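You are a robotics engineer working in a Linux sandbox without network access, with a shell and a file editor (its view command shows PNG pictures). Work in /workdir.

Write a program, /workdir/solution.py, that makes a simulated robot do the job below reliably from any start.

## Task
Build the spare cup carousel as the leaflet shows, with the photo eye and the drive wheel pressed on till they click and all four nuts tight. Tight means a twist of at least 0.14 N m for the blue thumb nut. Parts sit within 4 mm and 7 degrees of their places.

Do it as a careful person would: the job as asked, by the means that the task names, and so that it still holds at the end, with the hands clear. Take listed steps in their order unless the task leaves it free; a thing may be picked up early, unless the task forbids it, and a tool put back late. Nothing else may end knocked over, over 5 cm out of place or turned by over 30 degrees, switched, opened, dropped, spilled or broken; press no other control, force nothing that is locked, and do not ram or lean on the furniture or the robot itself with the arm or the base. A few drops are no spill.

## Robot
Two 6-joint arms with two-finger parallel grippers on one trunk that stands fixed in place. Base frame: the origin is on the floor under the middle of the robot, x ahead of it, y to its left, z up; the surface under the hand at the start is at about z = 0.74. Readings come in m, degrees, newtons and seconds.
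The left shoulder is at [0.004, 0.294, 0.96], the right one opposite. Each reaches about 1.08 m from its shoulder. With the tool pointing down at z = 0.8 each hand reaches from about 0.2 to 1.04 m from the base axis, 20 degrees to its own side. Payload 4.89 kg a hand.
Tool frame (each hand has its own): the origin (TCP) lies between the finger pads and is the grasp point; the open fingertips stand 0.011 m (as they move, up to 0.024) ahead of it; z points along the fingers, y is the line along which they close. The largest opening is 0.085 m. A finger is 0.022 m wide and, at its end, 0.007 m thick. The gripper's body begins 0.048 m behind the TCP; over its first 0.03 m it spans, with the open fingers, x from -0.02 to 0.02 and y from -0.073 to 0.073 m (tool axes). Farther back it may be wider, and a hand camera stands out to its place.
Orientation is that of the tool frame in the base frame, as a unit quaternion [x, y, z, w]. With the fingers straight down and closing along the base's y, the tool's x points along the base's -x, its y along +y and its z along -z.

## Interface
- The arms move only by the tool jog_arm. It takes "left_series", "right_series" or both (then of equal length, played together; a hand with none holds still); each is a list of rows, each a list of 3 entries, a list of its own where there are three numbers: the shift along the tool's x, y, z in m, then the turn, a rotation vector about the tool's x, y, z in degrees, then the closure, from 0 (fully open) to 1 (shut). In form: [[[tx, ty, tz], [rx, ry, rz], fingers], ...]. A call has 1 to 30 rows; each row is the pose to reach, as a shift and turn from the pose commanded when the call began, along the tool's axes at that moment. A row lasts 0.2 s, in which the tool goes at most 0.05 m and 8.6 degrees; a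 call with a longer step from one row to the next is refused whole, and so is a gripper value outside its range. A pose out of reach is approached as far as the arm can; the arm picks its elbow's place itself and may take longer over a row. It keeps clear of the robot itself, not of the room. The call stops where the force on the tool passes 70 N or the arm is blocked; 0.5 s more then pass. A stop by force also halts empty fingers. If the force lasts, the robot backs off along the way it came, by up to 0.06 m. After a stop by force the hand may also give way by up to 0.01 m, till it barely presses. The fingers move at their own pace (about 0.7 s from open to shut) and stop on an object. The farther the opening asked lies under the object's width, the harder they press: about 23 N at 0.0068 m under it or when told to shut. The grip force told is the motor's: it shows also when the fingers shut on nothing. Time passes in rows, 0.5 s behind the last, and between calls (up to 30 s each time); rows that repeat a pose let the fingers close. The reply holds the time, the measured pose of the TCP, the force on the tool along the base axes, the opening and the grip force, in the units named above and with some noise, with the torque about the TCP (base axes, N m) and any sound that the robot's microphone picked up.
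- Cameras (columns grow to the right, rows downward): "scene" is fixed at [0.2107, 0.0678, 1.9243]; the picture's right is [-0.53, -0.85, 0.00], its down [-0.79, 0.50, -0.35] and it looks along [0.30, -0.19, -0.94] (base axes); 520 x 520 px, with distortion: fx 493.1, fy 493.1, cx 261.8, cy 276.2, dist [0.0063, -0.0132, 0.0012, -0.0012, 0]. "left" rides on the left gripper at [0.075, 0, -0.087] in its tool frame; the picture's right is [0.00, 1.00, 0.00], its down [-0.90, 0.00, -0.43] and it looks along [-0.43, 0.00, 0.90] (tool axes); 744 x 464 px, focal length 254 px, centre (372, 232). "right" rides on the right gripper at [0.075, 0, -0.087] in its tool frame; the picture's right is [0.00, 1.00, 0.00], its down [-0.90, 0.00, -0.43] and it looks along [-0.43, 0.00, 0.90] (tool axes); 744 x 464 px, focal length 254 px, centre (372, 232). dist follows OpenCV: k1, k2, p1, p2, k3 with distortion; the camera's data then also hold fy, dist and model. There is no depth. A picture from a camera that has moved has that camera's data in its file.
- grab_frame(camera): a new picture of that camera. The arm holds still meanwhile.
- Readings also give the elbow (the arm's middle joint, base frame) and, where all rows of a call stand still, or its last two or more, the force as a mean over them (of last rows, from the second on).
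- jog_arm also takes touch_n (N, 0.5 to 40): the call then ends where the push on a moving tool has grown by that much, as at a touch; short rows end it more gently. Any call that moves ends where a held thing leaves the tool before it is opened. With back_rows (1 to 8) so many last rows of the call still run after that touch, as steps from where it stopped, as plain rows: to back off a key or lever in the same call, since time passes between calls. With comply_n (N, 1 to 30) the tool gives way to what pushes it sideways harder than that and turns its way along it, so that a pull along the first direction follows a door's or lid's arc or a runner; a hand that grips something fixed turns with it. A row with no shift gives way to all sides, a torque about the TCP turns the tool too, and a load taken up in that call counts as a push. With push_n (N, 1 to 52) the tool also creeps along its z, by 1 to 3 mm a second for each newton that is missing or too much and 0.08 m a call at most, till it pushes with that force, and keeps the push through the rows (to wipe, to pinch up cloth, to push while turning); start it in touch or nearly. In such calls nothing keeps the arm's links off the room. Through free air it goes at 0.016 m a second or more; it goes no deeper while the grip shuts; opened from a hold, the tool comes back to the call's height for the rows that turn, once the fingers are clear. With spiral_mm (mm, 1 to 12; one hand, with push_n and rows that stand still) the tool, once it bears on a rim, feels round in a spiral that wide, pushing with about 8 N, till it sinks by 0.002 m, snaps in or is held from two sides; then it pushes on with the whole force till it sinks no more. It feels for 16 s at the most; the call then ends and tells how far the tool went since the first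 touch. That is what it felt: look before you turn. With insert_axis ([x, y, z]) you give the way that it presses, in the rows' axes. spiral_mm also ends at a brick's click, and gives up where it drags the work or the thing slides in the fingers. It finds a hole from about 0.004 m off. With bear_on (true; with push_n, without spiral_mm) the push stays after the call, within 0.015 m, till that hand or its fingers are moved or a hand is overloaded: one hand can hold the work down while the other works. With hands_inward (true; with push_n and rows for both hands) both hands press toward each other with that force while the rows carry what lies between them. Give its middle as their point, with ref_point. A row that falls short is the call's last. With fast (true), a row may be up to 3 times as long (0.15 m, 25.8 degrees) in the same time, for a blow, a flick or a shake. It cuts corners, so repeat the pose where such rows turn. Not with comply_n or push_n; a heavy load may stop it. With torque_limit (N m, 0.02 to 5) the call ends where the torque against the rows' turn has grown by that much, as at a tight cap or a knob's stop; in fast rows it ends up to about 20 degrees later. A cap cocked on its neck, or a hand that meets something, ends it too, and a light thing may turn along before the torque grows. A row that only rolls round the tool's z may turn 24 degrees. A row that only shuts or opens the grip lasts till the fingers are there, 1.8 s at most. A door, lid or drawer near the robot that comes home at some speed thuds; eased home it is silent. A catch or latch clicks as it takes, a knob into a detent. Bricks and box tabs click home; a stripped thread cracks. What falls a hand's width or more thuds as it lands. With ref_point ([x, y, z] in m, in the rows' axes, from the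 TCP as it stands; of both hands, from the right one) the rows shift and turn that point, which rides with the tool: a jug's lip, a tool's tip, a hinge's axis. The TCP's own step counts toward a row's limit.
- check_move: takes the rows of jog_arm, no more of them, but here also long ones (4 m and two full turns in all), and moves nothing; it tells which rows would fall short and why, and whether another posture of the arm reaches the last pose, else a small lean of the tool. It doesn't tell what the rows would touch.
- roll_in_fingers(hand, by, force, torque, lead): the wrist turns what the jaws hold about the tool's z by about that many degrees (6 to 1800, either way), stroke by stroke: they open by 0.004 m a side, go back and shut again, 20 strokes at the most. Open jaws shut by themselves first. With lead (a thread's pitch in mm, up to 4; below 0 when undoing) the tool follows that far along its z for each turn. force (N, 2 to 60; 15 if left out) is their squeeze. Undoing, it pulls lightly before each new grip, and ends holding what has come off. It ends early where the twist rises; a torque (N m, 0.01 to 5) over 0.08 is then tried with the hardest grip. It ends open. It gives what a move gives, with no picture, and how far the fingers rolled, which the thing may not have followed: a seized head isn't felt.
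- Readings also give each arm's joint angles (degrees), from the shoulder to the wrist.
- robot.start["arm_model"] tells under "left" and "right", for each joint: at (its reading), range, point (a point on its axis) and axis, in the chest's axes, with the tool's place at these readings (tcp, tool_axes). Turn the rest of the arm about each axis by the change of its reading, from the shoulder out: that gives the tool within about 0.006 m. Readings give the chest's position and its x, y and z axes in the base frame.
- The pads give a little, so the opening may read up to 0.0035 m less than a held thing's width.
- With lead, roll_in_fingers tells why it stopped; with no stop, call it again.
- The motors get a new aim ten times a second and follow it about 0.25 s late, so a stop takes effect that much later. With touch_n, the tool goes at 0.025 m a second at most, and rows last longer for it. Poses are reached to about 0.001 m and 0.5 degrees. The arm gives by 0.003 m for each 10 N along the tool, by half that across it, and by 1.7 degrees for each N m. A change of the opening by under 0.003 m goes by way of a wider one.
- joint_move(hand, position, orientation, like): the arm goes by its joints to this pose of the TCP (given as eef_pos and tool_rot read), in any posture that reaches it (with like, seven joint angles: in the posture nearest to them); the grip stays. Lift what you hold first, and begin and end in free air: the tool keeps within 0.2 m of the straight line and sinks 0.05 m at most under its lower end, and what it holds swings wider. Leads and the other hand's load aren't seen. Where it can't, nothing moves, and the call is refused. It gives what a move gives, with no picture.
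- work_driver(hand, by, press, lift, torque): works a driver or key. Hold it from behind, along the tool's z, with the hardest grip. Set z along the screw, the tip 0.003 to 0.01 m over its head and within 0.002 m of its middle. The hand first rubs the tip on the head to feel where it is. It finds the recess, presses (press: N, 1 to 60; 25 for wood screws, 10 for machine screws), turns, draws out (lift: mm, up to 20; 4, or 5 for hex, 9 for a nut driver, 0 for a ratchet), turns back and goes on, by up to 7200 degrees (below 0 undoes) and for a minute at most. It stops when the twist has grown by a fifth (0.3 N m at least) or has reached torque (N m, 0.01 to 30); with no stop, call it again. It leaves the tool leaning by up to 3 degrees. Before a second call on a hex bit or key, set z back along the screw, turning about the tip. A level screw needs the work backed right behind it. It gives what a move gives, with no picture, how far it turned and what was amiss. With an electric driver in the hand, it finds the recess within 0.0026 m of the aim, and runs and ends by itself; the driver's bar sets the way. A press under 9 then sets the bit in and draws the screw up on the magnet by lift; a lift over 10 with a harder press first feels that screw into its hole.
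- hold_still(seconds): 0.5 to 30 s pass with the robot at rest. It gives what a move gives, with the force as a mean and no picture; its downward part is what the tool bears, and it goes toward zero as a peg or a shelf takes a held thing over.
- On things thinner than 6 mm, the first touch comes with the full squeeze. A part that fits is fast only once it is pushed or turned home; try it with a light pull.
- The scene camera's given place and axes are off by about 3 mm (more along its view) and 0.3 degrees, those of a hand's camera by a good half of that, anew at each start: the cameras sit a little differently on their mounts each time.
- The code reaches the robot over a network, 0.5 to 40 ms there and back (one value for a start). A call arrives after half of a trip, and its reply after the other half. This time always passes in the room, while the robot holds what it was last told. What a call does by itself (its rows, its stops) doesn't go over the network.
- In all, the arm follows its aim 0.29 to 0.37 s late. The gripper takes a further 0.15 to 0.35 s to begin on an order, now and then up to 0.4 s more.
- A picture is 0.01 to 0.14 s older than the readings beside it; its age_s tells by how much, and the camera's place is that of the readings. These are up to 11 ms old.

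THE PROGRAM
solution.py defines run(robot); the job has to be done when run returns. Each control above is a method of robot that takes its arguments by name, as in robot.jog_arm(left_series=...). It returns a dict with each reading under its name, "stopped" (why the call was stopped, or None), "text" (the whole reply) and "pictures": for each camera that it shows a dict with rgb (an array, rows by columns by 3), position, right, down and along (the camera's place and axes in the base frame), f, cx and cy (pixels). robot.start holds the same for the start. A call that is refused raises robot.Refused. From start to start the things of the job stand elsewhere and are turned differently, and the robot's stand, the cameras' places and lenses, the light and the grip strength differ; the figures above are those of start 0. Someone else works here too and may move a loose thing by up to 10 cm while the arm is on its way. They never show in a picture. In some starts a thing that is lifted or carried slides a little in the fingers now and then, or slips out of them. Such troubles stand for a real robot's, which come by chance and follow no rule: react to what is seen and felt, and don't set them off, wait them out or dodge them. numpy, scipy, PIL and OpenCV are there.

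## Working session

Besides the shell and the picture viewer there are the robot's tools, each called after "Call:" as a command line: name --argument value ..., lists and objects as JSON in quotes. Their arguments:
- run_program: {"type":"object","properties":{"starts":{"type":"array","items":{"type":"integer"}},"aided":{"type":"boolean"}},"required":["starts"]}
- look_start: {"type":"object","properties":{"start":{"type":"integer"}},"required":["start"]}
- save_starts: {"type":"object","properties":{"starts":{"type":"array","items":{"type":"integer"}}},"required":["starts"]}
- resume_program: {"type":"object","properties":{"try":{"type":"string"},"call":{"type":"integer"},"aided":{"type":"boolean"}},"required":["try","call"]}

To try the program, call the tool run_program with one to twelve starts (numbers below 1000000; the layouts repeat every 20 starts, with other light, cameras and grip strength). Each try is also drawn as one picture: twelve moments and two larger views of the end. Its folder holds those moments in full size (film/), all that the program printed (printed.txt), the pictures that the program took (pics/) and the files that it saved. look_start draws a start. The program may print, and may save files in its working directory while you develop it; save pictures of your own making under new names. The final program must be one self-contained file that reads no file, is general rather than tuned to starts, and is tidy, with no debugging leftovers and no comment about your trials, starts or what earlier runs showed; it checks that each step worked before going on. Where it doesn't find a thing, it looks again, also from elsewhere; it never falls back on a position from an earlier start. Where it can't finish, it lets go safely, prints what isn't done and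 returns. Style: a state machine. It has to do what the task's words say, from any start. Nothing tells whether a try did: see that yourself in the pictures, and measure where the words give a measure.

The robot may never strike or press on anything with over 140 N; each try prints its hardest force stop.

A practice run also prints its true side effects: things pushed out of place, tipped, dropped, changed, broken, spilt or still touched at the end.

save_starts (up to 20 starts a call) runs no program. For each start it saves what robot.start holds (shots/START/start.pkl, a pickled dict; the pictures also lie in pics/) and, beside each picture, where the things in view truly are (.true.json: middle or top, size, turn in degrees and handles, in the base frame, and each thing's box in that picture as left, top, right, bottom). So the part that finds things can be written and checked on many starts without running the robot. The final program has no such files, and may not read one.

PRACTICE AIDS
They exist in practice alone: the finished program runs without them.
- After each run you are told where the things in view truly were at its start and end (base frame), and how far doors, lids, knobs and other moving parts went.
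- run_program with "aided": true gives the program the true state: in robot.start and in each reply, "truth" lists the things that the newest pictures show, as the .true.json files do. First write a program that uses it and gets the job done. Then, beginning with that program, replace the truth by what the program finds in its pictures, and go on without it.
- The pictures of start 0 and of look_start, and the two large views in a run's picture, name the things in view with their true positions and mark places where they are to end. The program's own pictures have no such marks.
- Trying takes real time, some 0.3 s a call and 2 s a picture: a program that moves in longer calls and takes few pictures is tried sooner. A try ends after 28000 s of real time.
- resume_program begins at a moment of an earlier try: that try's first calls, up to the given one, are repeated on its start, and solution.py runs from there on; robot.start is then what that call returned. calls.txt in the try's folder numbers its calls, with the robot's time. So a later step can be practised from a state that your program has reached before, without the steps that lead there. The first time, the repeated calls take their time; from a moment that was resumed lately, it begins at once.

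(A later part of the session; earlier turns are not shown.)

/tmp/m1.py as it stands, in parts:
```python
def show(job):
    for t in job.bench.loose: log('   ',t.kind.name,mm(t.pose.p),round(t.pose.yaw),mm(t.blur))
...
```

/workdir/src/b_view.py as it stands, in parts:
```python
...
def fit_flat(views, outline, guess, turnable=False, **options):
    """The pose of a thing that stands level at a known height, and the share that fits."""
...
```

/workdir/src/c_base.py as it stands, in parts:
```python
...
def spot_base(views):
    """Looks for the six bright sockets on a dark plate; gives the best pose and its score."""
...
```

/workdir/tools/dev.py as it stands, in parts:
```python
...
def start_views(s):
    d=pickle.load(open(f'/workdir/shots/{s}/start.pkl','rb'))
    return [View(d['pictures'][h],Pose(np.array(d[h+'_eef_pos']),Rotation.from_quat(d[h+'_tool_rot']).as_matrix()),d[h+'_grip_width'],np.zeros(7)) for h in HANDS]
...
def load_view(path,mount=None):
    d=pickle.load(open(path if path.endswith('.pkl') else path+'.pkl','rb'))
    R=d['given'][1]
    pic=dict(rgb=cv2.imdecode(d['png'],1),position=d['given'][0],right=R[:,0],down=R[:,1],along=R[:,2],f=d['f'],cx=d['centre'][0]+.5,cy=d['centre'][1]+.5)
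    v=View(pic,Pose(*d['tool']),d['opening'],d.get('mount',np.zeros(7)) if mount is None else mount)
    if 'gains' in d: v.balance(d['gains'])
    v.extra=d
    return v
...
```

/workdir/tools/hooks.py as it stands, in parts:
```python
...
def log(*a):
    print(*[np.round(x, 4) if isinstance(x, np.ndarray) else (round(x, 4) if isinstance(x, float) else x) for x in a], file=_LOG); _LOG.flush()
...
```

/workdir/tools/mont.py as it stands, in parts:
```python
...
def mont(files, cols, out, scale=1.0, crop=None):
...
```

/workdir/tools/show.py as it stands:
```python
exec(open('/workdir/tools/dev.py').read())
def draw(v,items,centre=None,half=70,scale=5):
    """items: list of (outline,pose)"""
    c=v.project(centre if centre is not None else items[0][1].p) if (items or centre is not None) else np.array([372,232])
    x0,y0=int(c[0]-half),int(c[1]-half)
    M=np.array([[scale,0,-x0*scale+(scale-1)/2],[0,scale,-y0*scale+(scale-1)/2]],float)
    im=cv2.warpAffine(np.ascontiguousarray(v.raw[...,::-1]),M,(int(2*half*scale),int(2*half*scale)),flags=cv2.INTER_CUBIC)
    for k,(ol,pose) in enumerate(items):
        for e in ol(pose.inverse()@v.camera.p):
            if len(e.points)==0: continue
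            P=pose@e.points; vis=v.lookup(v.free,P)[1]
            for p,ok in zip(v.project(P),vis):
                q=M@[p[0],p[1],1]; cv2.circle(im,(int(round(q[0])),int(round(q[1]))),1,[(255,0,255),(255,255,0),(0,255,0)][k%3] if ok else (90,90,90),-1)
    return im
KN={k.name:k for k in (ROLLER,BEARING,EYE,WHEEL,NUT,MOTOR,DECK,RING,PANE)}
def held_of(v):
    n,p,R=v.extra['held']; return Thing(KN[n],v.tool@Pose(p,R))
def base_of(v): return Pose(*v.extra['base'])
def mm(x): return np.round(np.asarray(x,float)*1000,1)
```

```bash
cd /workdir; cat > tools/lg.sh <<'E'
#!/bin/bash
# lg.sh [run dir or n-th last] : compact log
d=$1; [ -d "$d" ] || d=$(ls -d /workdir/runs/* | tail -${1:-1} | head -1)
sed -e "s/, 'insert_axis[^}]*//" -e 's/; the commanded pose is now the measured one//' -e 's/stopped in row/row/' -e 's/(\(right\|left\) hand)//' -e 's/  */ /g' $d/log.txt
E
chmod +x tools/lg.sh; tools/lg.sh | sed -n '/^-- choose/,$p' | cut -c1-250
```

```text
-- choose ball roller 0
plan right tilt 0 cost 0.53 from [ 555.3 -569.2 740. ] lean 0 FINAL
-- approach ball roller 0
 #21 59s jog_ r n2 p[581.4 -35.6 901. ] F[-0.2 0.6 -0.1] T[-0.02 0.02 0.03] w42.0 g0 
 #22 64s jog_ r n25 p[ 556.2 -547.4 899.7] F[-0.1 0.6 0.1] T[-0.02 0.02 0.04] w42.0 g0 
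 #23 66s jog_ r n6 p[ 554.5 -568.6 824.5] F[-0.5 0.1 -0.2] T[-0.04 0.02 -0.03] w42.0 g0 
 #24 PIC right
-- grasp ball roller 0
 #25 67s jog_ r n2 p[ 557.7 -568.7 808.7] F[-0.6 0.1 -0.3] T[-0.02 -0.02 -0.03] w42.0 g0 
 #26 69s jog_ r n6 {'touch_n': 5} p[ 557.6 -568.9 781.2] F[ 0.3 -0.1 -0.5] T[-0.05 0.02 -0.03] w42.0 g0 
 #27 71s jog_ r n2 p[ 557.6 -568.9 781.4] F[ 0.4 -0.3 -0.5] T[ 0.04 -0.01 -0.04] w24.0 g39 
-- carry ball roller 0
 #28 76s jog_ r n30 p[ 646.1 -267.3 965.2] F[ 0.6 -0.2 -0.2] T[-0.02 -0.01 0.02] w0.0 g31 heard: thud | row 24 : the held thing left the tool
FAIL the right arm was stopped on its way: row 24 : the held thing left the tool
-- recover ball roller 0
 #29 78s jog_ r n2 p[ 645.2 -269. 965.3] F[-0.1 0.2 0.5] T[ 0.02 -0.01 -0.02] w42.5 g0 
 #30 79s jog_ r n4 p[ 645.1 -269.1 995.7] F[-0.2 0.8 0.1] T[-0.01 -0.02 0.01] w42.5 g0 
 #31 PIC right
-- choose ball roller 0
plan right tilt 0 cost 0.53 from [ 535.4 -420.8 740. ] lean 0 FINAL
-- approach ball roller 0
 #32 81s jog_ r n2 p[ 645.1 -269.1 995.6] F[ 0.3 0.1 -0.8] T[ 0.03 -0.01 0.02] w42.5 g0 
 #33 85s jog_ r n19 p[ 536.1 -420.8 825. ] F[-0.7 -0.2 0.3] T[0.01 0.02 0.02] w42.5 g0 
 #34 PIC right
FAIL the ball roller isn't where it was
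-- recover ball roller 0
 #35 86s jog_ r n2 p[ 536. -420.9 824.9] F[-0.7 0.9 -0.5] T[0.03 0.01 0.02] w42.5 g0 
 #36 88s jog_ r n4 p[ 536.1 -420.8 854. ] F[-0.2 0.4 -0.1] T[0.01 0.01 0.01] w42.5 g0 
 #37 PIC right
-- choose ball roller 0
plan right tilt 0 cost 0.53 from [ 504.1 -385.7 740. ] lean 0 FINAL
-- approach ball roller 0
 #38 89s jog_ r n2 p[ 536.1 -420.8 853.9] F[ 0.1 -0.4 0.1] T[-0.02 0.02 0.01] w42.5 g0 
 #39 91s jog_ r n7 p[ 504.8 -386.5 825.3] F[ 0.6 -0.5 0.6] T[ 0.01 -0.03 0.01] w42.5 g0 
 #40 PIC right
-- grasp ball roller 0
 #41 92s jog_ r n2 p[ 499.5 -389.1 807.2] F[ 0.6 -0.5 -0.2] T[-0.01 -0.02 -0.01] w42.5 g0 
 #42 94s jog_ r n6 {'touch_n': 5} p[ 500.1 -390.2 781.7] F[0. 0.2 0.7] T[0. 0.02 0. ] w42.5 g0 
 #43 96s jog_ r n2 p[ 500.1 -390.2 782. ] F[ 0. -0.3 0.6] T[ 0. 0.03 -0.01] w23.8 g39 
-- carry ball roller 0
 #44 99s jog_ r n22 p[ 582.8 -250.2 845.1] F[ 0.1 -0.5 -0.8] T[-0.02 0.03 -0.02] w0.0 g30 row 13 : the held thing left the tool
FAIL the right arm was stopped on its way: row 13 : the held thing left the tool
-- recover ball roller 0
 #45 100s jog_ r n2 p[ 582.9 -251.5 844.7] F[-0.2 -0.3 0. ] T[ 0.01 -0.01 -0.04] w41.9 g0 
 #46 102s jog_ r n4 p[ 582.4 -251.7 875.3] F[ 0.2 -0.6 -0.8] T[-0.02 0.01 0.01] w41.9 g0 
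 #47 PIC right
-- choose ball roller 0
plan right tilt 0 cost 0.53 from [ 427. -325. 740.] lean 0 FINAL
-- approach ball roller 0
 #48 103s jog_ r n2 p[ 582.5 -251.7 875.3] F[-0.6 0.7 0.2] T[0.01 0.02 0.01] w41.9 g0 
 #49 106s jog_ r n12 p[ 428.1 -324.3 825.3] F[ 0.7 -0.1 0.1] T[ 0.01 -0.01 -0.03] w41.5 g0 
 #50 PIC right
-- grasp ball roller 0
 #51 108s jog_ r n3 p[ 420.1 -334.7 808.3] F[-0.6 1.2 0.5] T[-0.01 0. 0.01] w42.2 g0 
 #52 110s jog_ r n6 {'touch_n': 5} p[ 420.5 -331.4 780.7] F[ 0.8 0.3 -0.5] T[ 0.02 0.01 -0.01] w41.6 g0 
 #53 111s jog_ r n2 p[ 420.4 -333.1 781.9] F[-0.1 -0.3 -0.1] T[ 0. -0.05 -0.01] w42.2 g0 
 #54 112s jog_ r n2 p[ 420.7 -333.3 782.1] F[ 0.3 -0.2 0.4] T[-0.04 -0.02 0. ] w24.0 g39 
-- carry ball roller 0
 #55 117s jog_ r n22 p[711.1 -39.2 817.5] F[ 0.2 -0.1 0.2] T[0.02 0.01 0. ] w24.0 g38 
-- aim ball roller 0
 #56 PIC right
held [-0.5 0.5 0. ] 0.9302 free [-1.1 0.4 1.3] [-0.4 0.5 0. ] 0.9318
base [1.5 1. 0. ] 0.6701 0.087
-- insert ball roller 0
 #57 119s jog_ r n3 p[707.8 -40.4 811.4] F[-0.7 0.5 -0.2] T[ 0.02 -0.01 0. ] w24.0 g39 
 #58 120s jog_ r n2 p[709.1 -40.9 810.9] F[0. 1.1 0.3] T[-0.01 0.02 -0.03] w24.0 g38 
 #59 121s jog_ r n7 {'touch_n': 4} p[708.9 -40.7 808.1] F[ 0.6 0.5 -0.7] T[-0.02 -0.01 0.03] w24.0 g39 row 4 : TOUCH
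touch [-0. -0.4 14.1]
 #60 138s jog_ r n3 {'push_n': 10, 'spiral_mm': 3} p[711.5 -41. 808.2] F[1.4 1.5 5.4] T[ 0.06 0. -0.04] w24.0 g38 the right tool went since the first touch: [0.0024, -0.0002, 0.0]
pushed [ 2.8 -0.6 14.2]
 #61 139s jog_ r n2 p[708.4 -41. 811.2] F[-0.2 -0.6 -0.9] T[-0.04 -0.02 -0.02] w24.0 g39 
-- aim ball roller 0
 #62 PIC right
held [-0. -0.3 0. ] 0.9524 free [-0.6 -0.4 1.5] [-0.1 0.7 0. ] 0.9762
base [-0.3 1. 0. ] -0.3995 0.1058
-- insert ball roller 0
 #63 140s jog_ r n2 p[709.5 -40.2 812.1] F[ 0.3 -0.1 -0.6] T[ 0.03 -0.01 0.03] w24.0 g39 
 #64 142s jog_ r n2 p[709. -39.3 810.9] F[-0.3 -0.8 -1.2] T[-0.01 0.02 0.03] w24.0 g39 
 #65 143s jog_ r n7 {'touch_n': 4} p[709.1 -39.4 808.1] F[0.2 0. 1.2] T[ 0. 0. -0.01] w24.0 g39 row 4 : TOUCH
touch [ 0.2 0.1 14.1]
 #66 160s jog_ r n3 {'push_n': 10, 'spiral_mm': 5} p[703.9 -36.7 808.1] F[ 0. -1.5 8.2] T[-0.06 0.01 0.02] w24.0 g38 the right tool went since the first touch: [-0.0046, 0.0029, 0.0]
pushed [-5. 2.9 14.1]
 #67 161s jog_ r n2 p[708.2 -38.9 812. ] F[-0.1 -0.1 -0.4] T[ 0. 0. -0.01] w23.6 g39 
-- aim ball roller 0
 #68 PIC right
held [ 0.1 -0. -0. ] 0.875 free [-0.2 -0.1 0.8] [-0.3 0.4 0. ] 0.95
base [-0.5 1. 0. ] -0.3899 0.1
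-- insert ball roller 0
 #69 162s jog_ r n2 p[710.4 -39.9 811. ] F[-0.3 0.3 -0.9] T[-0.01 0.01 -0.03] w23.6 g39 
 #70 163s jog_ r n2 p[707.8 -39.4 811.8] F[ 0.2 -0.2 -0.5] T[0.02 0. 0.06] w23.6 g39 
 #71 164s jog_ r n7 {'touch_n': 4} p[708.1 -39.8 808. ] F[ 0.4 0.2 -0.8] T[0. 0. 0.01] w23.6 g39 row 4 : TOUCH
touch [-0.5 -0. 14. ]
 #72 182s jog_ r n3 {'push_n': 10, 'spiral_mm': 7} p[708.6 -33.8 808. ] F[-2.7 0.1 6.9] T[0. 0.05 0.01] w23.6 g39 the right tool went since the first touch: [0.0006, 0.0059, 0.0]
pushed [-0.1 6. 14. ]
FAIL the ball roller doesn't go in
-- recover ball roller 0
-- give_up ball roller 0
```

```bash
cd /workdir; tools/lg.sh | sed -n '1,/^-- choose/p' | cut -c1-200; ls -la --time-style=full-iso runs/011_start8 | head -3; python3 - <<'E'
exec(open('/workdir/tools/show.py').read())
mont([cv2.imread('runs/011_start8/pics/'+f) for f in ('000_right.png','000_left.png','031_right.png','047_right.png')],2,'view/a.png')
V=start_views(8); b,sc=spot_base(V); print(b.p,b.yaw,sc); b,sh=fit_flat(V,base_outline,b,True,least=15); print(b.p,b.yaw,sh)
E
```

```text
-- locate ball roller 0
-- survey ball roller 0
 #1 3s jog_ r n8 p[ 398.1 -520.8 1049.1] F[-0.1 -0.5 -0.2] T[-0.01 0. 0.01] w85.5 g0 
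 #2 7s jog_ l n15 p[596. 305.8 999.8] F[0.4 0. 0.3] T[0.04 0.02 0.01] w85.0 g0 
 #3 PIC left
 #4 14s jog_ l n27 p[584.7 -13.7 900.7] F[0.4 0.2 0.1] T[ 0.01 -0.01 0. ] w85.0 g0 
 #5 PIC left
 #6 19s jog_ l n21 p[582.1 -13. 960. ] F[-0.6 -0.3 0.1] T[-0.02 -0.03 0.04] w85.0 g0 
 #7 PIC left
 #8 24s jog_ l n21 p[583.2 -12.6 900.3] F[-0.5 -0.1 0.1] T[0. 0.01 0.05] w85.0 g0 
 #9 PIC left
cal left 1.0 [-1. -1. 1.3 5.2 1.7 0.3 -4.3] [ 5.954e+02 -2.580e+01 2.000e-01] -0.1326
 #10 31s jog_ l n30 p[ 397.4 518.4 1049.2] F[-0.5 0. 0.1] T[-0.01 -0.02 0.02] w85.0 g0 
 #11 35s jog_ r n14 p[ 597.8 -424.2 1000.3] F[ 0.2 -0.7 -0.4] T[0.04 0. 0.01] w85.5 g0 
 #12 PIC right
 #13 39s jog_ r n10 p[ 765.3 -447.5 1000.6] F[ 0.7 -0.1 -0.4] T[ 0.01 -0.02 -0.02] w85.5 g0 
 #14 PIC right
 #15 46s jog_ r n24 p[584. -37. 898.2] F[-0.4 -0.5 0.4] T[ 0.02 -0.01 -0.01] w85.5 g0 
 #16 PIC right
 #17 52s jog_ r n22 p[581.4 -38.8 959.3] F[-0.1 0.4 -0.1] T[0.01 0.07 0.01] w85.5 g0 
 #18 PIC right
 #19 56s jog_ r n21 p[581.5 -35.5 900.8] F[-0.3 -0.1 -0.4] T[-0.03 -0.02 -0.01] w85.5 g0 
 #20 PIC right
cal right 1.0 [ 8.6 -0.3 4.5 5.7 -46.4 94. -2.7] [ 5.952e+02 -2.710e+01 1.000e-01] -6.0907
 ball roller [ 613.6 -509.2 740. ] 0 1.3
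 ball roller [ 555.3 -569.2 740. ] 0 1.2
 ball roller [ 551.3 -429.8 740. ] 0 1.2
 ball roller [ 499.5 -393.4 740. ] 0 1.5
 ball roller [ 420.4 -332.4 740. ] 0 1.2
 drive wheel [ 702.6 -577.2 740. ] 0 1.4
 photo eye [ 431.8 -200.2 740. ] 0 0.9
 bearing [ 489.8 -187.2 740. ] 0 0.9
 gear motor [ 571.8 -301.2 740. ] 178 1.2
 deck [666.8 364.8 740. ] 9 1.5
 hub ring [ 703.1 -255.1 740. ] 40 1.4
 ball roller [ 442. -436.6 740. ] 0 1.3
 drum pane [ 692.8 -462.7 745. ] -91 0.7
 drum pane [ 692.9 -426.1 745. ] -91 0.7
 drum pane [ 692.8 -389.5 745. ] -91 0.7
 thumb nut [ 405.6 -256.1 740. ] 0 0.9
 thumb nut [781.1 -67.4 740. ] 0 1.1
 thumb nut [836.4 114.8 740. ] 0 0.9
 thumb nut [ 479.5 -293.7 740. ] 0 0.8
-- choose ball roller 0
total 9264
drwxr-xr-x  4 agent agent    4096 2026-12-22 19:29:30.323029649 +0000 .
drwxr-xr-x 15 agent agent    4096 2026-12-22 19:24:56.647018106 +0000 ..[ WARN:0@0.303] global loadsave.cpp:275 findDecoder imread_('runs/011_start8/pics/031_right.png'): can't open/read file: check file path/integrity
[ WARN:0@0.303] global loadsave.cpp:275 findDecoder imread_('runs/011_start8/pics/047_right.png'): can't open/read file: check file path/integrity
Traceback (most recent call last):
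  File "<stdin>", line 2, in <module>
  File "/workdir/tools/mont.py", line 7, in mont
    im=cv2.resize(im,None,fx=scale,fy=scale,interpolation=cv2.INTER_CUBIC if scale>1 else cv2.INTER_AREA)
cv2.error: OpenCV(4.12.0) /io/opencv/modules/imgproc/src/resize.cpp:4208: error: (-215:Assertion failed) !ssize.empty() in function 'resize'
```

View /workdir/view/a.png

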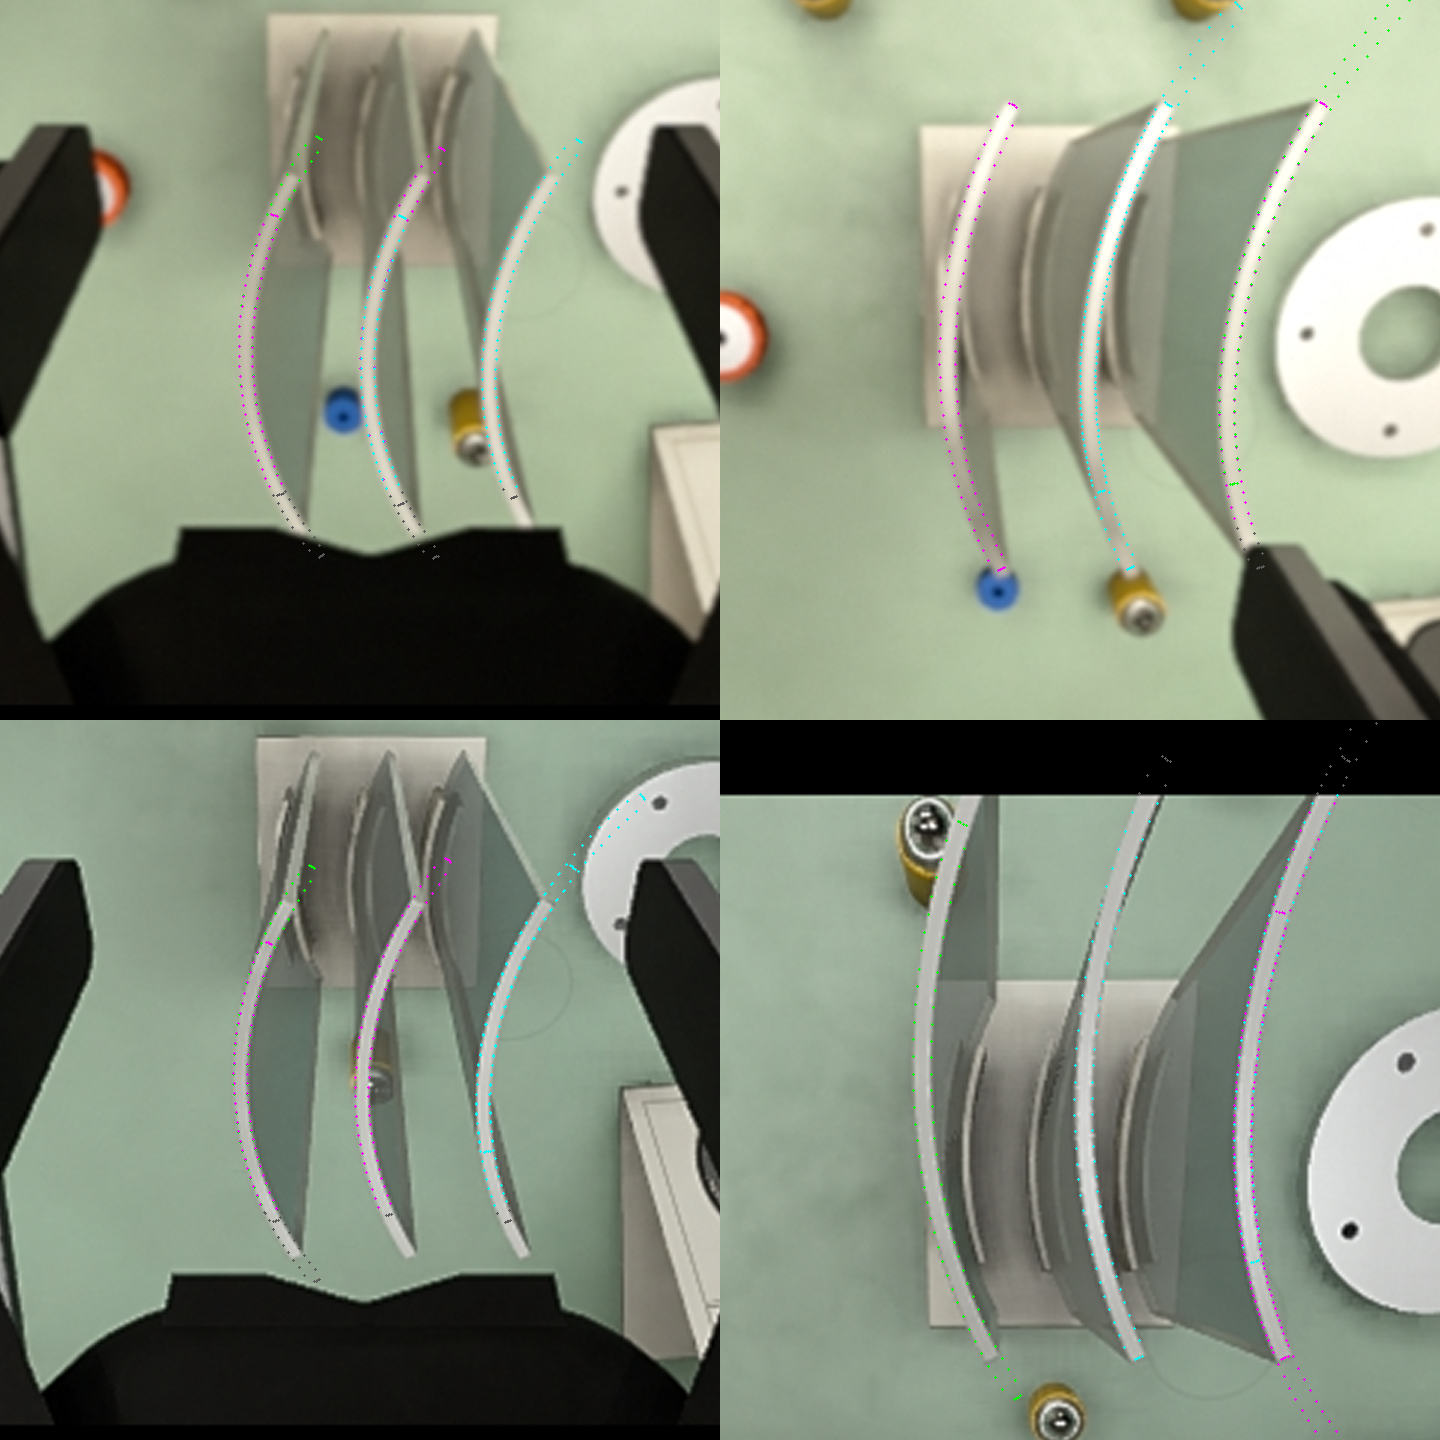

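```bash
cd /workdir; python3 - <<'E'
exec(open('/workdir/tools/show.py').read())
mont([load_view('runs/011_start8/v%03d'%n).raw[...,::-1] for n in (12,31,37,47)],2,'view/a.png')
E
```

```text
(no output)
```

View /workdir/view/a.png

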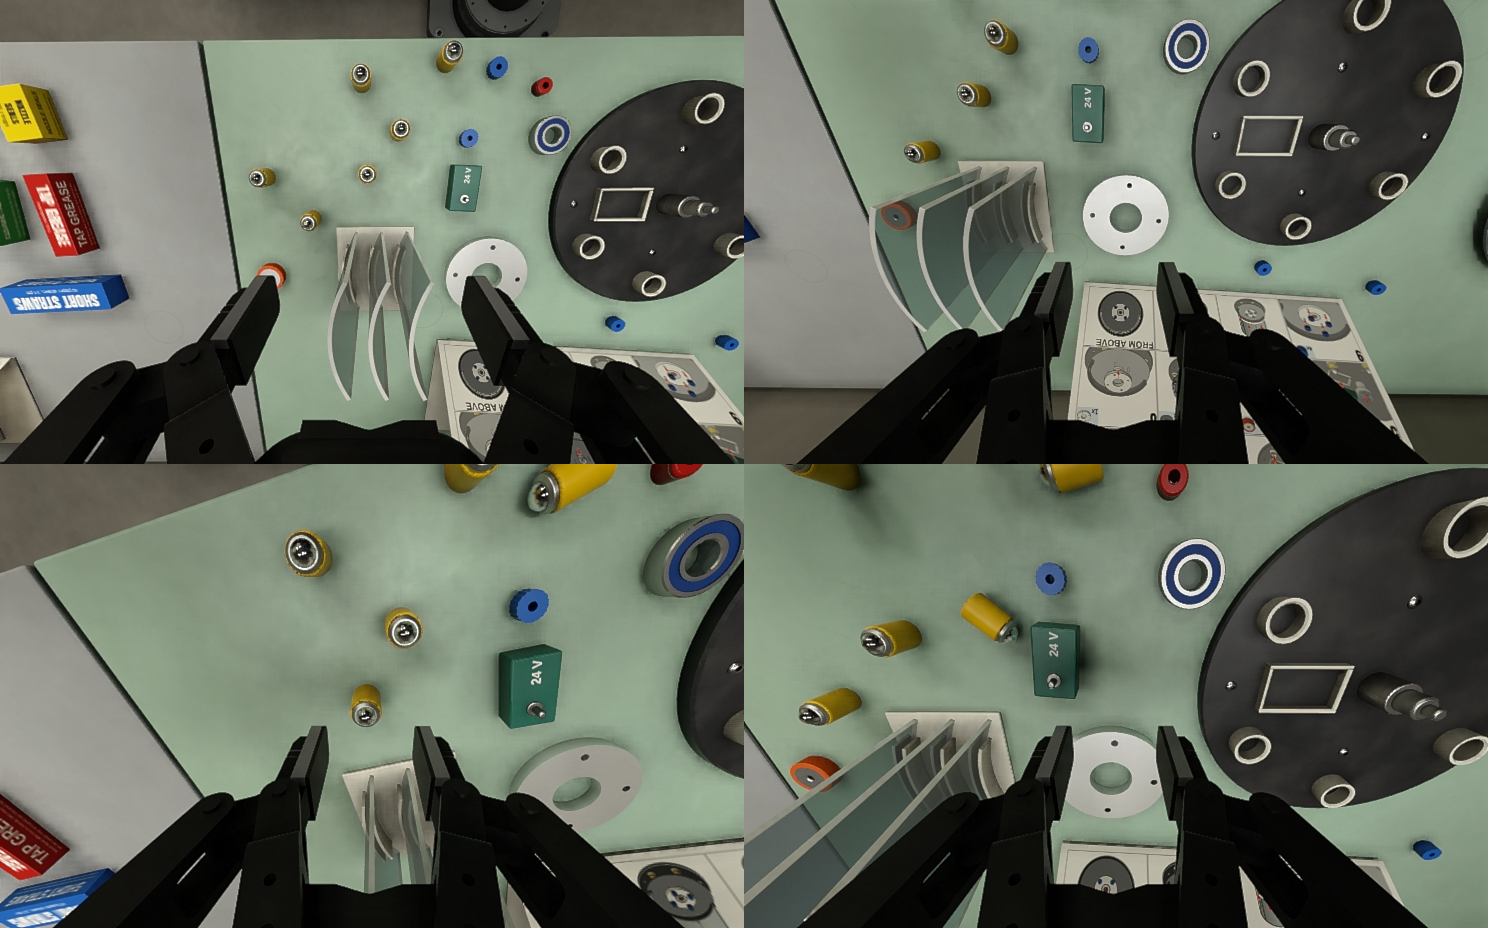

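```bash
cd /workdir; wc -l src/*.py tools/*; cat src/a_head.py src/b_view.py src/c_base.py
```

```text
  156 src/a_head.py
  213 src/b_view.py
   50 src/c_base.py
  169 src/d_parts.py
  242 src/e_find.py
  109 src/f_bench.py
  222 src/g_arm.py
   51 src/h_plan.py
  336 src/j_job.py
    5 src/z_run.py
    4 tools/build.sh
    9 tools/dbuild.sh
   25 tools/dev.py
   67 tools/geo.py
   74 tools/hooks.py
    4 tools/lg.sh
   31 tools/lib0.py
   16 tools/mont.py
    2 tools/rv.sh
   19 tools/show.py
 1804 total
"""Builds the spare cup carousel in the order of its leaflet.

Lengths are in metres and angles in degrees.  Places are in the robot's base frame.
"""
from collections import namedtuple
from dataclasses import dataclass, field

import cv2
import numpy as np
from scipy.ndimage import gaussian_filter1d, map_coordinates
from scipy.optimize import least_squares
from scipy.spatial.transform import Rotation

HANDS = ("right", "left")
UP = np.array([0.0, 0.0, 1.0])

# Heights above the floor.
BENCH_Z = 0.740
PLATE_Z = 0.750
FRAME_Z = 0.760
SEAT_Z = 0.752
SOCKET_Z = 0.766
SHOULDER_Z = 0.7775
SPINDLE_Z = 0.794
PIN_Z = 0.8025
DECK_FOOT_Z = 0.778
RACK_Z = 0.745
RACK_WALL_Z = 0.762

# The base plate; offsets are in its own axes, from the spindle.
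PLATE_R = 0.150
SOCKET_CIRCLE = 0.115
SOCKET_R = 0.0164
FRAME_AT = np.array([0.0, -0.0658])
FRAME_HALF = (0.0217, 0.0337)
BENCH_SPAN = ((-0.21, 0.45), (-0.60, 0.60))

# The parts; heights are from a part's foot.
MOTOR_HALF = (0.030, 0.018)
MOTOR_H = 0.020
SHAFT_AT = -0.013
SHAFT_H = 0.034
WHEEL_FOOT_H = 0.024
DECK_R = 0.136
DECK_H = 0.017
BOSS_R = 0.0218
BOSS_H = 0.029
BORE_R = 0.011
STUD_CIRCLE = 0.046
STUD_H = 0.0365
RAIL_R = (0.1213, 0.131)
RAIL_H = 0.037
RING_R = (0.0223, 0.059)
RING_H = 0.012
PANE_R = 0.126
PANE_HALF_T = 0.002
PANE_HALF_ARC = 28.4
PANE_H = 0.160
LEAFLET_HALF_W = 0.212
LEAFLET_LENGTH = 0.302
LEAFLET_LEAN = 30.0


class Failure(Exception):
    """A step did not work."""


# ---------------------------------------------------------------- geometry

def turn(axis, angle):
    return Rotation.from_euler(axis, angle, degrees=True).as_matrix()


def heading(angle):
    """Level unit vector(s) at the given angle(s) from x."""
    a = np.radians(angle)
    return np.stack([np.cos(a), np.sin(a), np.zeros_like(a)], -1)


def bearing_of(vector):
    return float(np.degrees(np.arctan2(vector[1], vector[0])))


def wrap(angle, period=360.0):
    return (angle + period / 2) % period - period / 2


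def at_height(point, z):
    return np.array([point[0], point[1], z])


def apart(a, b):
    """Distance of two points as seen from above."""
    return float(np.hypot(a[0] - b[0], a[1] - b[1]))


def unit(vector):
    return vector / np.maximum(np.linalg.norm(vector, axis=-1, keepdims=True), 1e-12)


@dataclass
class Pose:
    """A place and an orientation; a part's pose has its origin in the middle of its foot."""
    p: np.ndarray
    R: np.ndarray = field(default_factory=lambda: np.eye(3))

    @staticmethod
    def flat(point, yaw=0.0):
        return Pose(np.array(point, float), turn("z", yaw))

    def __matmul__(self, other):
        if isinstance(other, Pose):
            return Pose(self.p + self.R @ other.p, self.R @ other.R)
        return self.p + np.asarray(other, float) @ self.R.T

    def inverse(self):
        return Pose(-self.R.T @ self.p, self.R.T)

    def shifted(self, shift):
        return Pose(self.p + shift, self.R)

    def raised(self, height):
        return self.shifted(UP * height)

    @property
    def yaw(self):
        return bearing_of(self.R[:, 0])

    @property
    def lean(self):
        return float(np.degrees(np.arccos(np.clip(self.R[2, 2], -1, 1))))


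def angle_between(a, b):
    return float(np.degrees(Rotation.from_matrix(a.R.T @ b.R).magnitude()))


def tool_pose(point, yaw=0.0, tilt=0.0):
    """The tool pointing down, its fingers leaning by tilt towards the heading yaw."""
    return Pose(np.array(point, float), turn("z", yaw) @ turn("y", 180.0 - tilt))


def tool_yaw(pose):
    return wrap(bearing_of(pose.R[:, 1]) - 90.0)


def tool_tilt(pose):
    ahead = pose.R[:, 2] @ heading(tool_yaw(pose))
    return float(np.degrees(np.arctan2(ahead, -pose.R[2, 2])))


def tip_reach(opening):
    """How far the fingertips stand ahead of the TCP."""
    return float(np.interp(opening, [0, 0.021, 0.0426, 0.0595, 0.085],
                           [0.0238, 0.0242, 0.0224, 0.0191, 0.011]))


# ---------------------------------------------------------------- pictures

BENCH_COLOUR = np.array([144.0, 160.0, 140.0])
CHANNELS = {"grey": (1 / 3, 1 / 3, 1 / 3), "yellow": (1, 0, -1), "blue": (-1, 0, 1),
            "red": (1, -1, 0), "teal": (-1, 1, 0), "pale": (1.2, -1, 0.8)}

# Points of an outline with their tangents and outward normals.  The channel falls across the
# outline where sign is 1, rises where it is -1, and may do either where it is 0.
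Edge = namedtuple("Edge", "points tangents normals channel sign")


def box_corners(x, y, z):
    return np.array([[a, b, c] for a in x for b in y for c in z], float)


class View:
    """A hand camera's picture, with the error of the camera's mount taken out."""

    def __init__(self, picture, tool, opening, mount):
        self.raw = picture["rgb"]
        self.rgb = self.raw.astype(np.float32)
        self.given = Pose(np.array(picture["position"], float),
                          np.array([picture["right"], picture["down"], picture["along"]], float).T)
        self.given_f = picture["f"]
        self.centre = np.array([picture["cx"], picture["cy"]]) - 0.5
        self.tool = tool
        self.opening = opening
        self.channels = {}
        self.set_mount(mount)
        self.free = self.clear_of_fingers()

    def set_mount(self, mount):
        self.camera = self.given @ Pose(mount[:3], Rotation.from_rotvec(mount[3:6]).as_matrix())
        self.f = self.given_f * (1 + mount[6])

    def project(self, points):
        local = (np.asarray(points) - self.camera.p) @ self.camera.R
        return self.centre + self.f * local[..., :2] / np.maximum(local[..., 2:], 1e-3)

    def ground(self, pixels, z):
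        """The points at height z that the pixels show."""
        xy = (np.asarray(pixels, float) - self.centre) / self.f
        rays = np.concatenate([xy, np.ones_like(xy[..., :1])], -1) @ self.camera.R.T
        return self.camera.p + rays * (z - self.camera.p[2]) / np.minimum(rays[..., 2:], -1e-3)

    def pixel_size(self, point):
        return float((point - self.camera.p) @ self.camera.R[:, 2] / self.f)

    def hull_mask(self, *outlines):
        """The picture's pixels that lie within the hull of one of the groups of pixels."""
        mask = np.zeros(self.raw.shape[:2], np.uint8)
        for pixels in outlines:
            corners = np.round(np.clip(pixels, -4000, 4000)).astype(np.int32)
            cv2.fillConvexPoly(mask, cv2.convexHull(corners), 1)
        return mask > 0

    def clear_of_fingers(self):
        half, tip = self.opening / 2, tip_reach(self.opening)
        rows, columns = self.raw.shape[:2]
        outlines = [np.array([[0, 0.85], [1, 0.85], [0, 1], [1, 1]]) * [columns, rows]]
        for side in (-1, 1):
            pad = box_corners((-0.011, 0.0105), (side * (half + 0.0003), side * (half + 0.007)),
                              (tip - 0.038, tip))
            back = box_corners((0.009,), (side * (half + 0.013),), (tip - 0.038, tip - 0.012))
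            knuckle = box_corners((0.0, 0.0135), (side * (half + 0.002), side * (half + 0.021)),
                                  (tip - 0.055, tip - 0.038))
            pad, back, knuckle = (self.project(self.tool @ box) for box in (pad, back, knuckle))
            inner = knuckle[np.argmin(side * knuckle[:, 0]), 0]
            outer = columns / 2 + side * (0.47 * columns + 1500 * half)
            outlines += [np.vstack([pad, back]),
                         np.vstack([knuckle, [[inner, rows], [outer, rows], [outer, 0.89 * rows]]])]
        return cv2.dilate(self.hull_mask(*outlines).astype(np.uint8), np.ones((5, 5))) == 0

    def balance(self, gains):
        self.gains = gains
        self.rgb = self.raw.astype(np.float32) * gains.astype(np.float32)
        self.channels = {}

    def channel(self, name):
        if name not in self.channels:
            self.channels[name] = self.rgb @ np.array(CHANNELS[name], np.float32)
        return self.channels[name]

    def lookup(self, image, points):
        """The image's values at the points, and which of the points are in plain view."""
        pixels = np.round(np.clip(self.project(points), -1, 5000)).astype(int)
        rows, columns = self.free.shape
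        u, v = np.clip(pixels[..., 0], 0, columns - 1), np.clip(pixels[..., 1], 0, rows - 1)
        return image[v, u], self.free[v, u] & (u == pixels[..., 0]) & (v == pixels[..., 1])

    def from_above(self, image, xs, ys, z):
        """The image laid out on a level grid, and where the grid is in plain view."""
        grid = np.stack(np.broadcast_arrays(xs[:, None], ys[None, :], z), -1)
        pixels = np.clip(self.project(grid), -9, 5000).astype(np.float32)
        laid = cv2.remap(image, pixels, None, cv2.INTER_LINEAR)
        return laid, cv2.remap(self.free.astype(np.uint8), pixels, None, cv2.INTER_NEAREST) > 0

    def trace(self, edge, reach, least):
        """Looks across an expected outline for the real one: found, pixels, normals."""
        pixels = self.project(edge.points)
        along = unit(self.project(edge.points + 1e-4 * edge.tangents) - pixels)
        normals = along[:, ::-1] * [1, -1]
        outward = self.project(edge.points + 1e-4 * edge.normals) - pixels
        normals *= np.where((normals * outward).sum(1) < 0, -1, 1)[:, None]
        steps = np.arange(-reach - 1, reach + 1.01, 0.25)
        lines = pixels[:, None] + steps[None, :, None] * normals[:, None]
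        values = map_coordinates(self.channel(edge.channel), [lines[..., 1], lines[..., 0]],
                                 order=1, mode="nearest")
        fall = gaussian_filter1d(values[:, :-4] - values[:, 4:], 1.5, axis=1)
        fall = fall * edge.sign if edge.sign else np.abs(fall)
        peak = fall[:, 1:-1].argmax(1) + 1
        before, top, after = (fall[np.arange(len(peak)), peak + k] for k in (-1, 0, 1))
        fine = np.clip(0.5 * (before - after) / np.minimum(before - 2 * top + after, -1e-6), -1, 1)
        offsets = steps[2:-2][peak] + 0.25 * fine
        visible = self.lookup(self.free, edge.points)[1]
        found = visible & (top > least) & (top >= before) & (top >= after)
        return found, visible, pixels + offsets[:, None] * normals, normals


def arc(centre, radius, count, channel, sign, start=0.0, end=360.0):
    """A level circle, or a piece of it, as an outline."""
    angles = start + (np.arange(count) + 0.5) * (end - start) / count
    return Edge(np.asarray(centre, float) + radius * heading(angles), heading(angles + 90),
                heading(angles), channel, sign)


def segment(a, b, normal, count, channel, sign):
    a, b = np.array(a, float), np.array(b, float)
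    shares = (np.arange(count)[:, None] + 1.0) / (count + 1)
    return Edge(a + shares * (b - a), np.tile(unit(b - a), (count, 1)),
                np.tile(np.asarray(normal, float), (count, 1)), channel, sign)


def only(edge, keep):
    return Edge(edge.points[keep], edge.tangents[keep], edge.normals[keep], edge.channel, edge.sign)


def facing(edge, eye):
    """How far the eye stands outside the wall under each point of an outline."""
    return ((eye - edge.points) * edge.normals).sum(1)


def placed(edge, pose):
    return Edge(pose @ edge.points, edge.tangents @ pose.R.T, edge.normals @ pose.R.T,
                edge.channel, edge.sign)


def cylinder_outline(eye, radius, low, high, channel):
    """The silhouette of an upright cylinder round the z axis."""
    edges = []
    for z, cap_seen in ((low, eye[2] < low), (high, eye[2] > high)):
        rim = arc([0, 0, z], radius, 48, channel, 1)
        edges.append(only(rim, (facing(rim, eye) > 0) != cap_seen))
    distance = np.hypot(eye[0], eye[1])
    if distance > 1.5 * radius:
        for side in (-1, 1):
            out = heading(bearing_of(eye) + side * np.degrees(np.arccos(radius / distance)))
            edges.append(segment(radius * out + UP * low, radius * out + UP * high, out,
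                                 max(3, int((high - low) / 0.002)), channel, 1))
    return edges


Fit = namedtuple("Fit", "values share")


def fit_outline(views, outline, pose_of, start, spread, reaches=(4, 2.5, 1.5), least=8, adjust=None):
    """Moves a model till its outline lies on the edges in the pictures.

    outline(eye) gives the model's edges as seen from a point in the model's own frame, and
    pose_of(values) the model's pose.  spread tells how far each value may be from its start.
    adjust(values) may change the views.  The result tells what share of the outline fits.
    """
    start, spread = np.array(start, float), np.array(spread, float)
    values, share = start, 0.0
    for reach in reaches:
        pose, marks, expected = pose_of(values), [], 0
        for view in views:
            parts = []
            for edge in outline(pose.inverse() @ view.camera.p):
                if len(edge.points):
                    found, visible, pixels, normals = view.trace(placed(edge, pose), reach, least)
                    parts.append((edge.points[found], pixels[found], normals[found]))
                    expected += visible.sum()
            marks.append([np.concatenate(column) for column in zip(*parts)])
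        count = sum(len(points) for points, _, _ in marks)
        if count < 8:
            return Fit(values, 0.0)

        def misses(scaled):
            trial = start + scaled * spread
            if adjust:
                adjust(trial)
            moved = pose_of(trial)
            errors = [((view.project(moved @ points) - pixels) * normals).sum(1)
                      for view, (points, pixels, normals) in zip(views, marks)]
            return np.concatenate(errors + [0.4 * scaled])

        scaled = least_squares(misses, (values - start) / spread, loss="cauchy",
                               f_scale=0.2 + 0.15 * reach, max_nfev=30).x
        share = float((np.abs(misses(scaled)[:count]) < 0.9).sum() / max(expected, 1))
        values = start + scaled * spread
    return Fit(values, share)


def fit_flat(views, outline, guess, turnable=False, **options):
    """The pose of a thing that stands level at a known height, and the share that fits."""
    def pose_of(values):
        return Pose.flat(guess.p + [values[0], values[1], 0], guess.yaw + values[2] * turnable)

    fit = fit_outline(views, outline, pose_of, [0, 0, 0], [0.02, 0.02, 20], **options)
    return pose_of(fit.values), fit.share


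# ---------------------------------------------------------------- the base plate

SOCKETS = SOCKET_CIRCLE * heading(np.arange(6) * 60.0)


def base_outline(eye):
    """The base's own frame has its origin on the floor under the spindle."""
    edges = [arc(socket + UP * SOCKET_Z, SOCKET_R, 28, "grey", 1) for socket in SOCKETS]
    rim = arc(UP * PLATE_Z, PLATE_R, 90, "grey", -1)
    return edges + [only(rim, facing(rim, eye) < -0.01)]


def spot_base(views):
    """Looks for the six bright sockets on a dark plate; gives the best pose and its score."""
    step = 0.002
    xs, ys = np.arange(0.15, 1.15, step), np.arange(-0.6, 0.7, step)
    radii = np.hypot(*np.mgrid[-13:14, -13:14]) * step
    ring = (np.abs(radii - 0.0142) < 0.002).astype(np.float32)
    around = ((radii < 0.009) | ((radii > 0.020) & (radii < 0.025))).astype(np.float32)
    evidence = np.zeros((len(xs), len(ys)), np.float32)
    for view in views:
        grey, seen = view.from_above(view.channel("grey"), xs, ys, SOCKET_Z)
        bright, dark = (cv2.filter2D(grey, -1, kernel / kernel.sum()) for kernel in (ring, around))
        whole = cv2.erode(seen.astype(np.uint8), np.ones((15, 15))) > 0
        evidence = np.maximum(evidence, np.clip((bright - dark) / (bright + 20), 0, 0.35) * whole)
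    evidence = cv2.dilate(evidence, np.ones((2, 2)))
    best = (None, 0.0)
    for yaw in np.arange(-20.0, 20.1, 1.0):
        shifts = np.round(SOCKETS @ turn("z", yaw).T / step).astype(int)
        score = sum(np.roll(evidence, (-i, -j), (0, 1)) for i, j, _ in shifts) / (6 * 0.35)
        i, j = np.unravel_index(score.argmax(), score.shape)
        if score[i, j] > best[1]:
            best = (Pose.flat([xs[i], ys[j], 0.0], yaw), float(score[i, j]))
    return best


def fit_mount(views, base):
    """Fits a hand camera's mount and the base's pose to pictures taken from several sides."""
    def pose_of(values):
        return Pose.flat(base.p + values[:3], base.yaw + values[3])

    def adjust(values):
        for view in views:
            view.set_mount(values[4:])

    spread = [0.02, 0.02, 0.0005, 5] + [0.004] * 3 + [0.006] * 3 + [0.002]
    fit = fit_outline(views, base_outline, pose_of, np.zeros(11), spread, (7, 4, 2.5, 1.5, 1.5), 15, adjust)
    return fit.values[4:], pose_of(fit.values), fit.share
```

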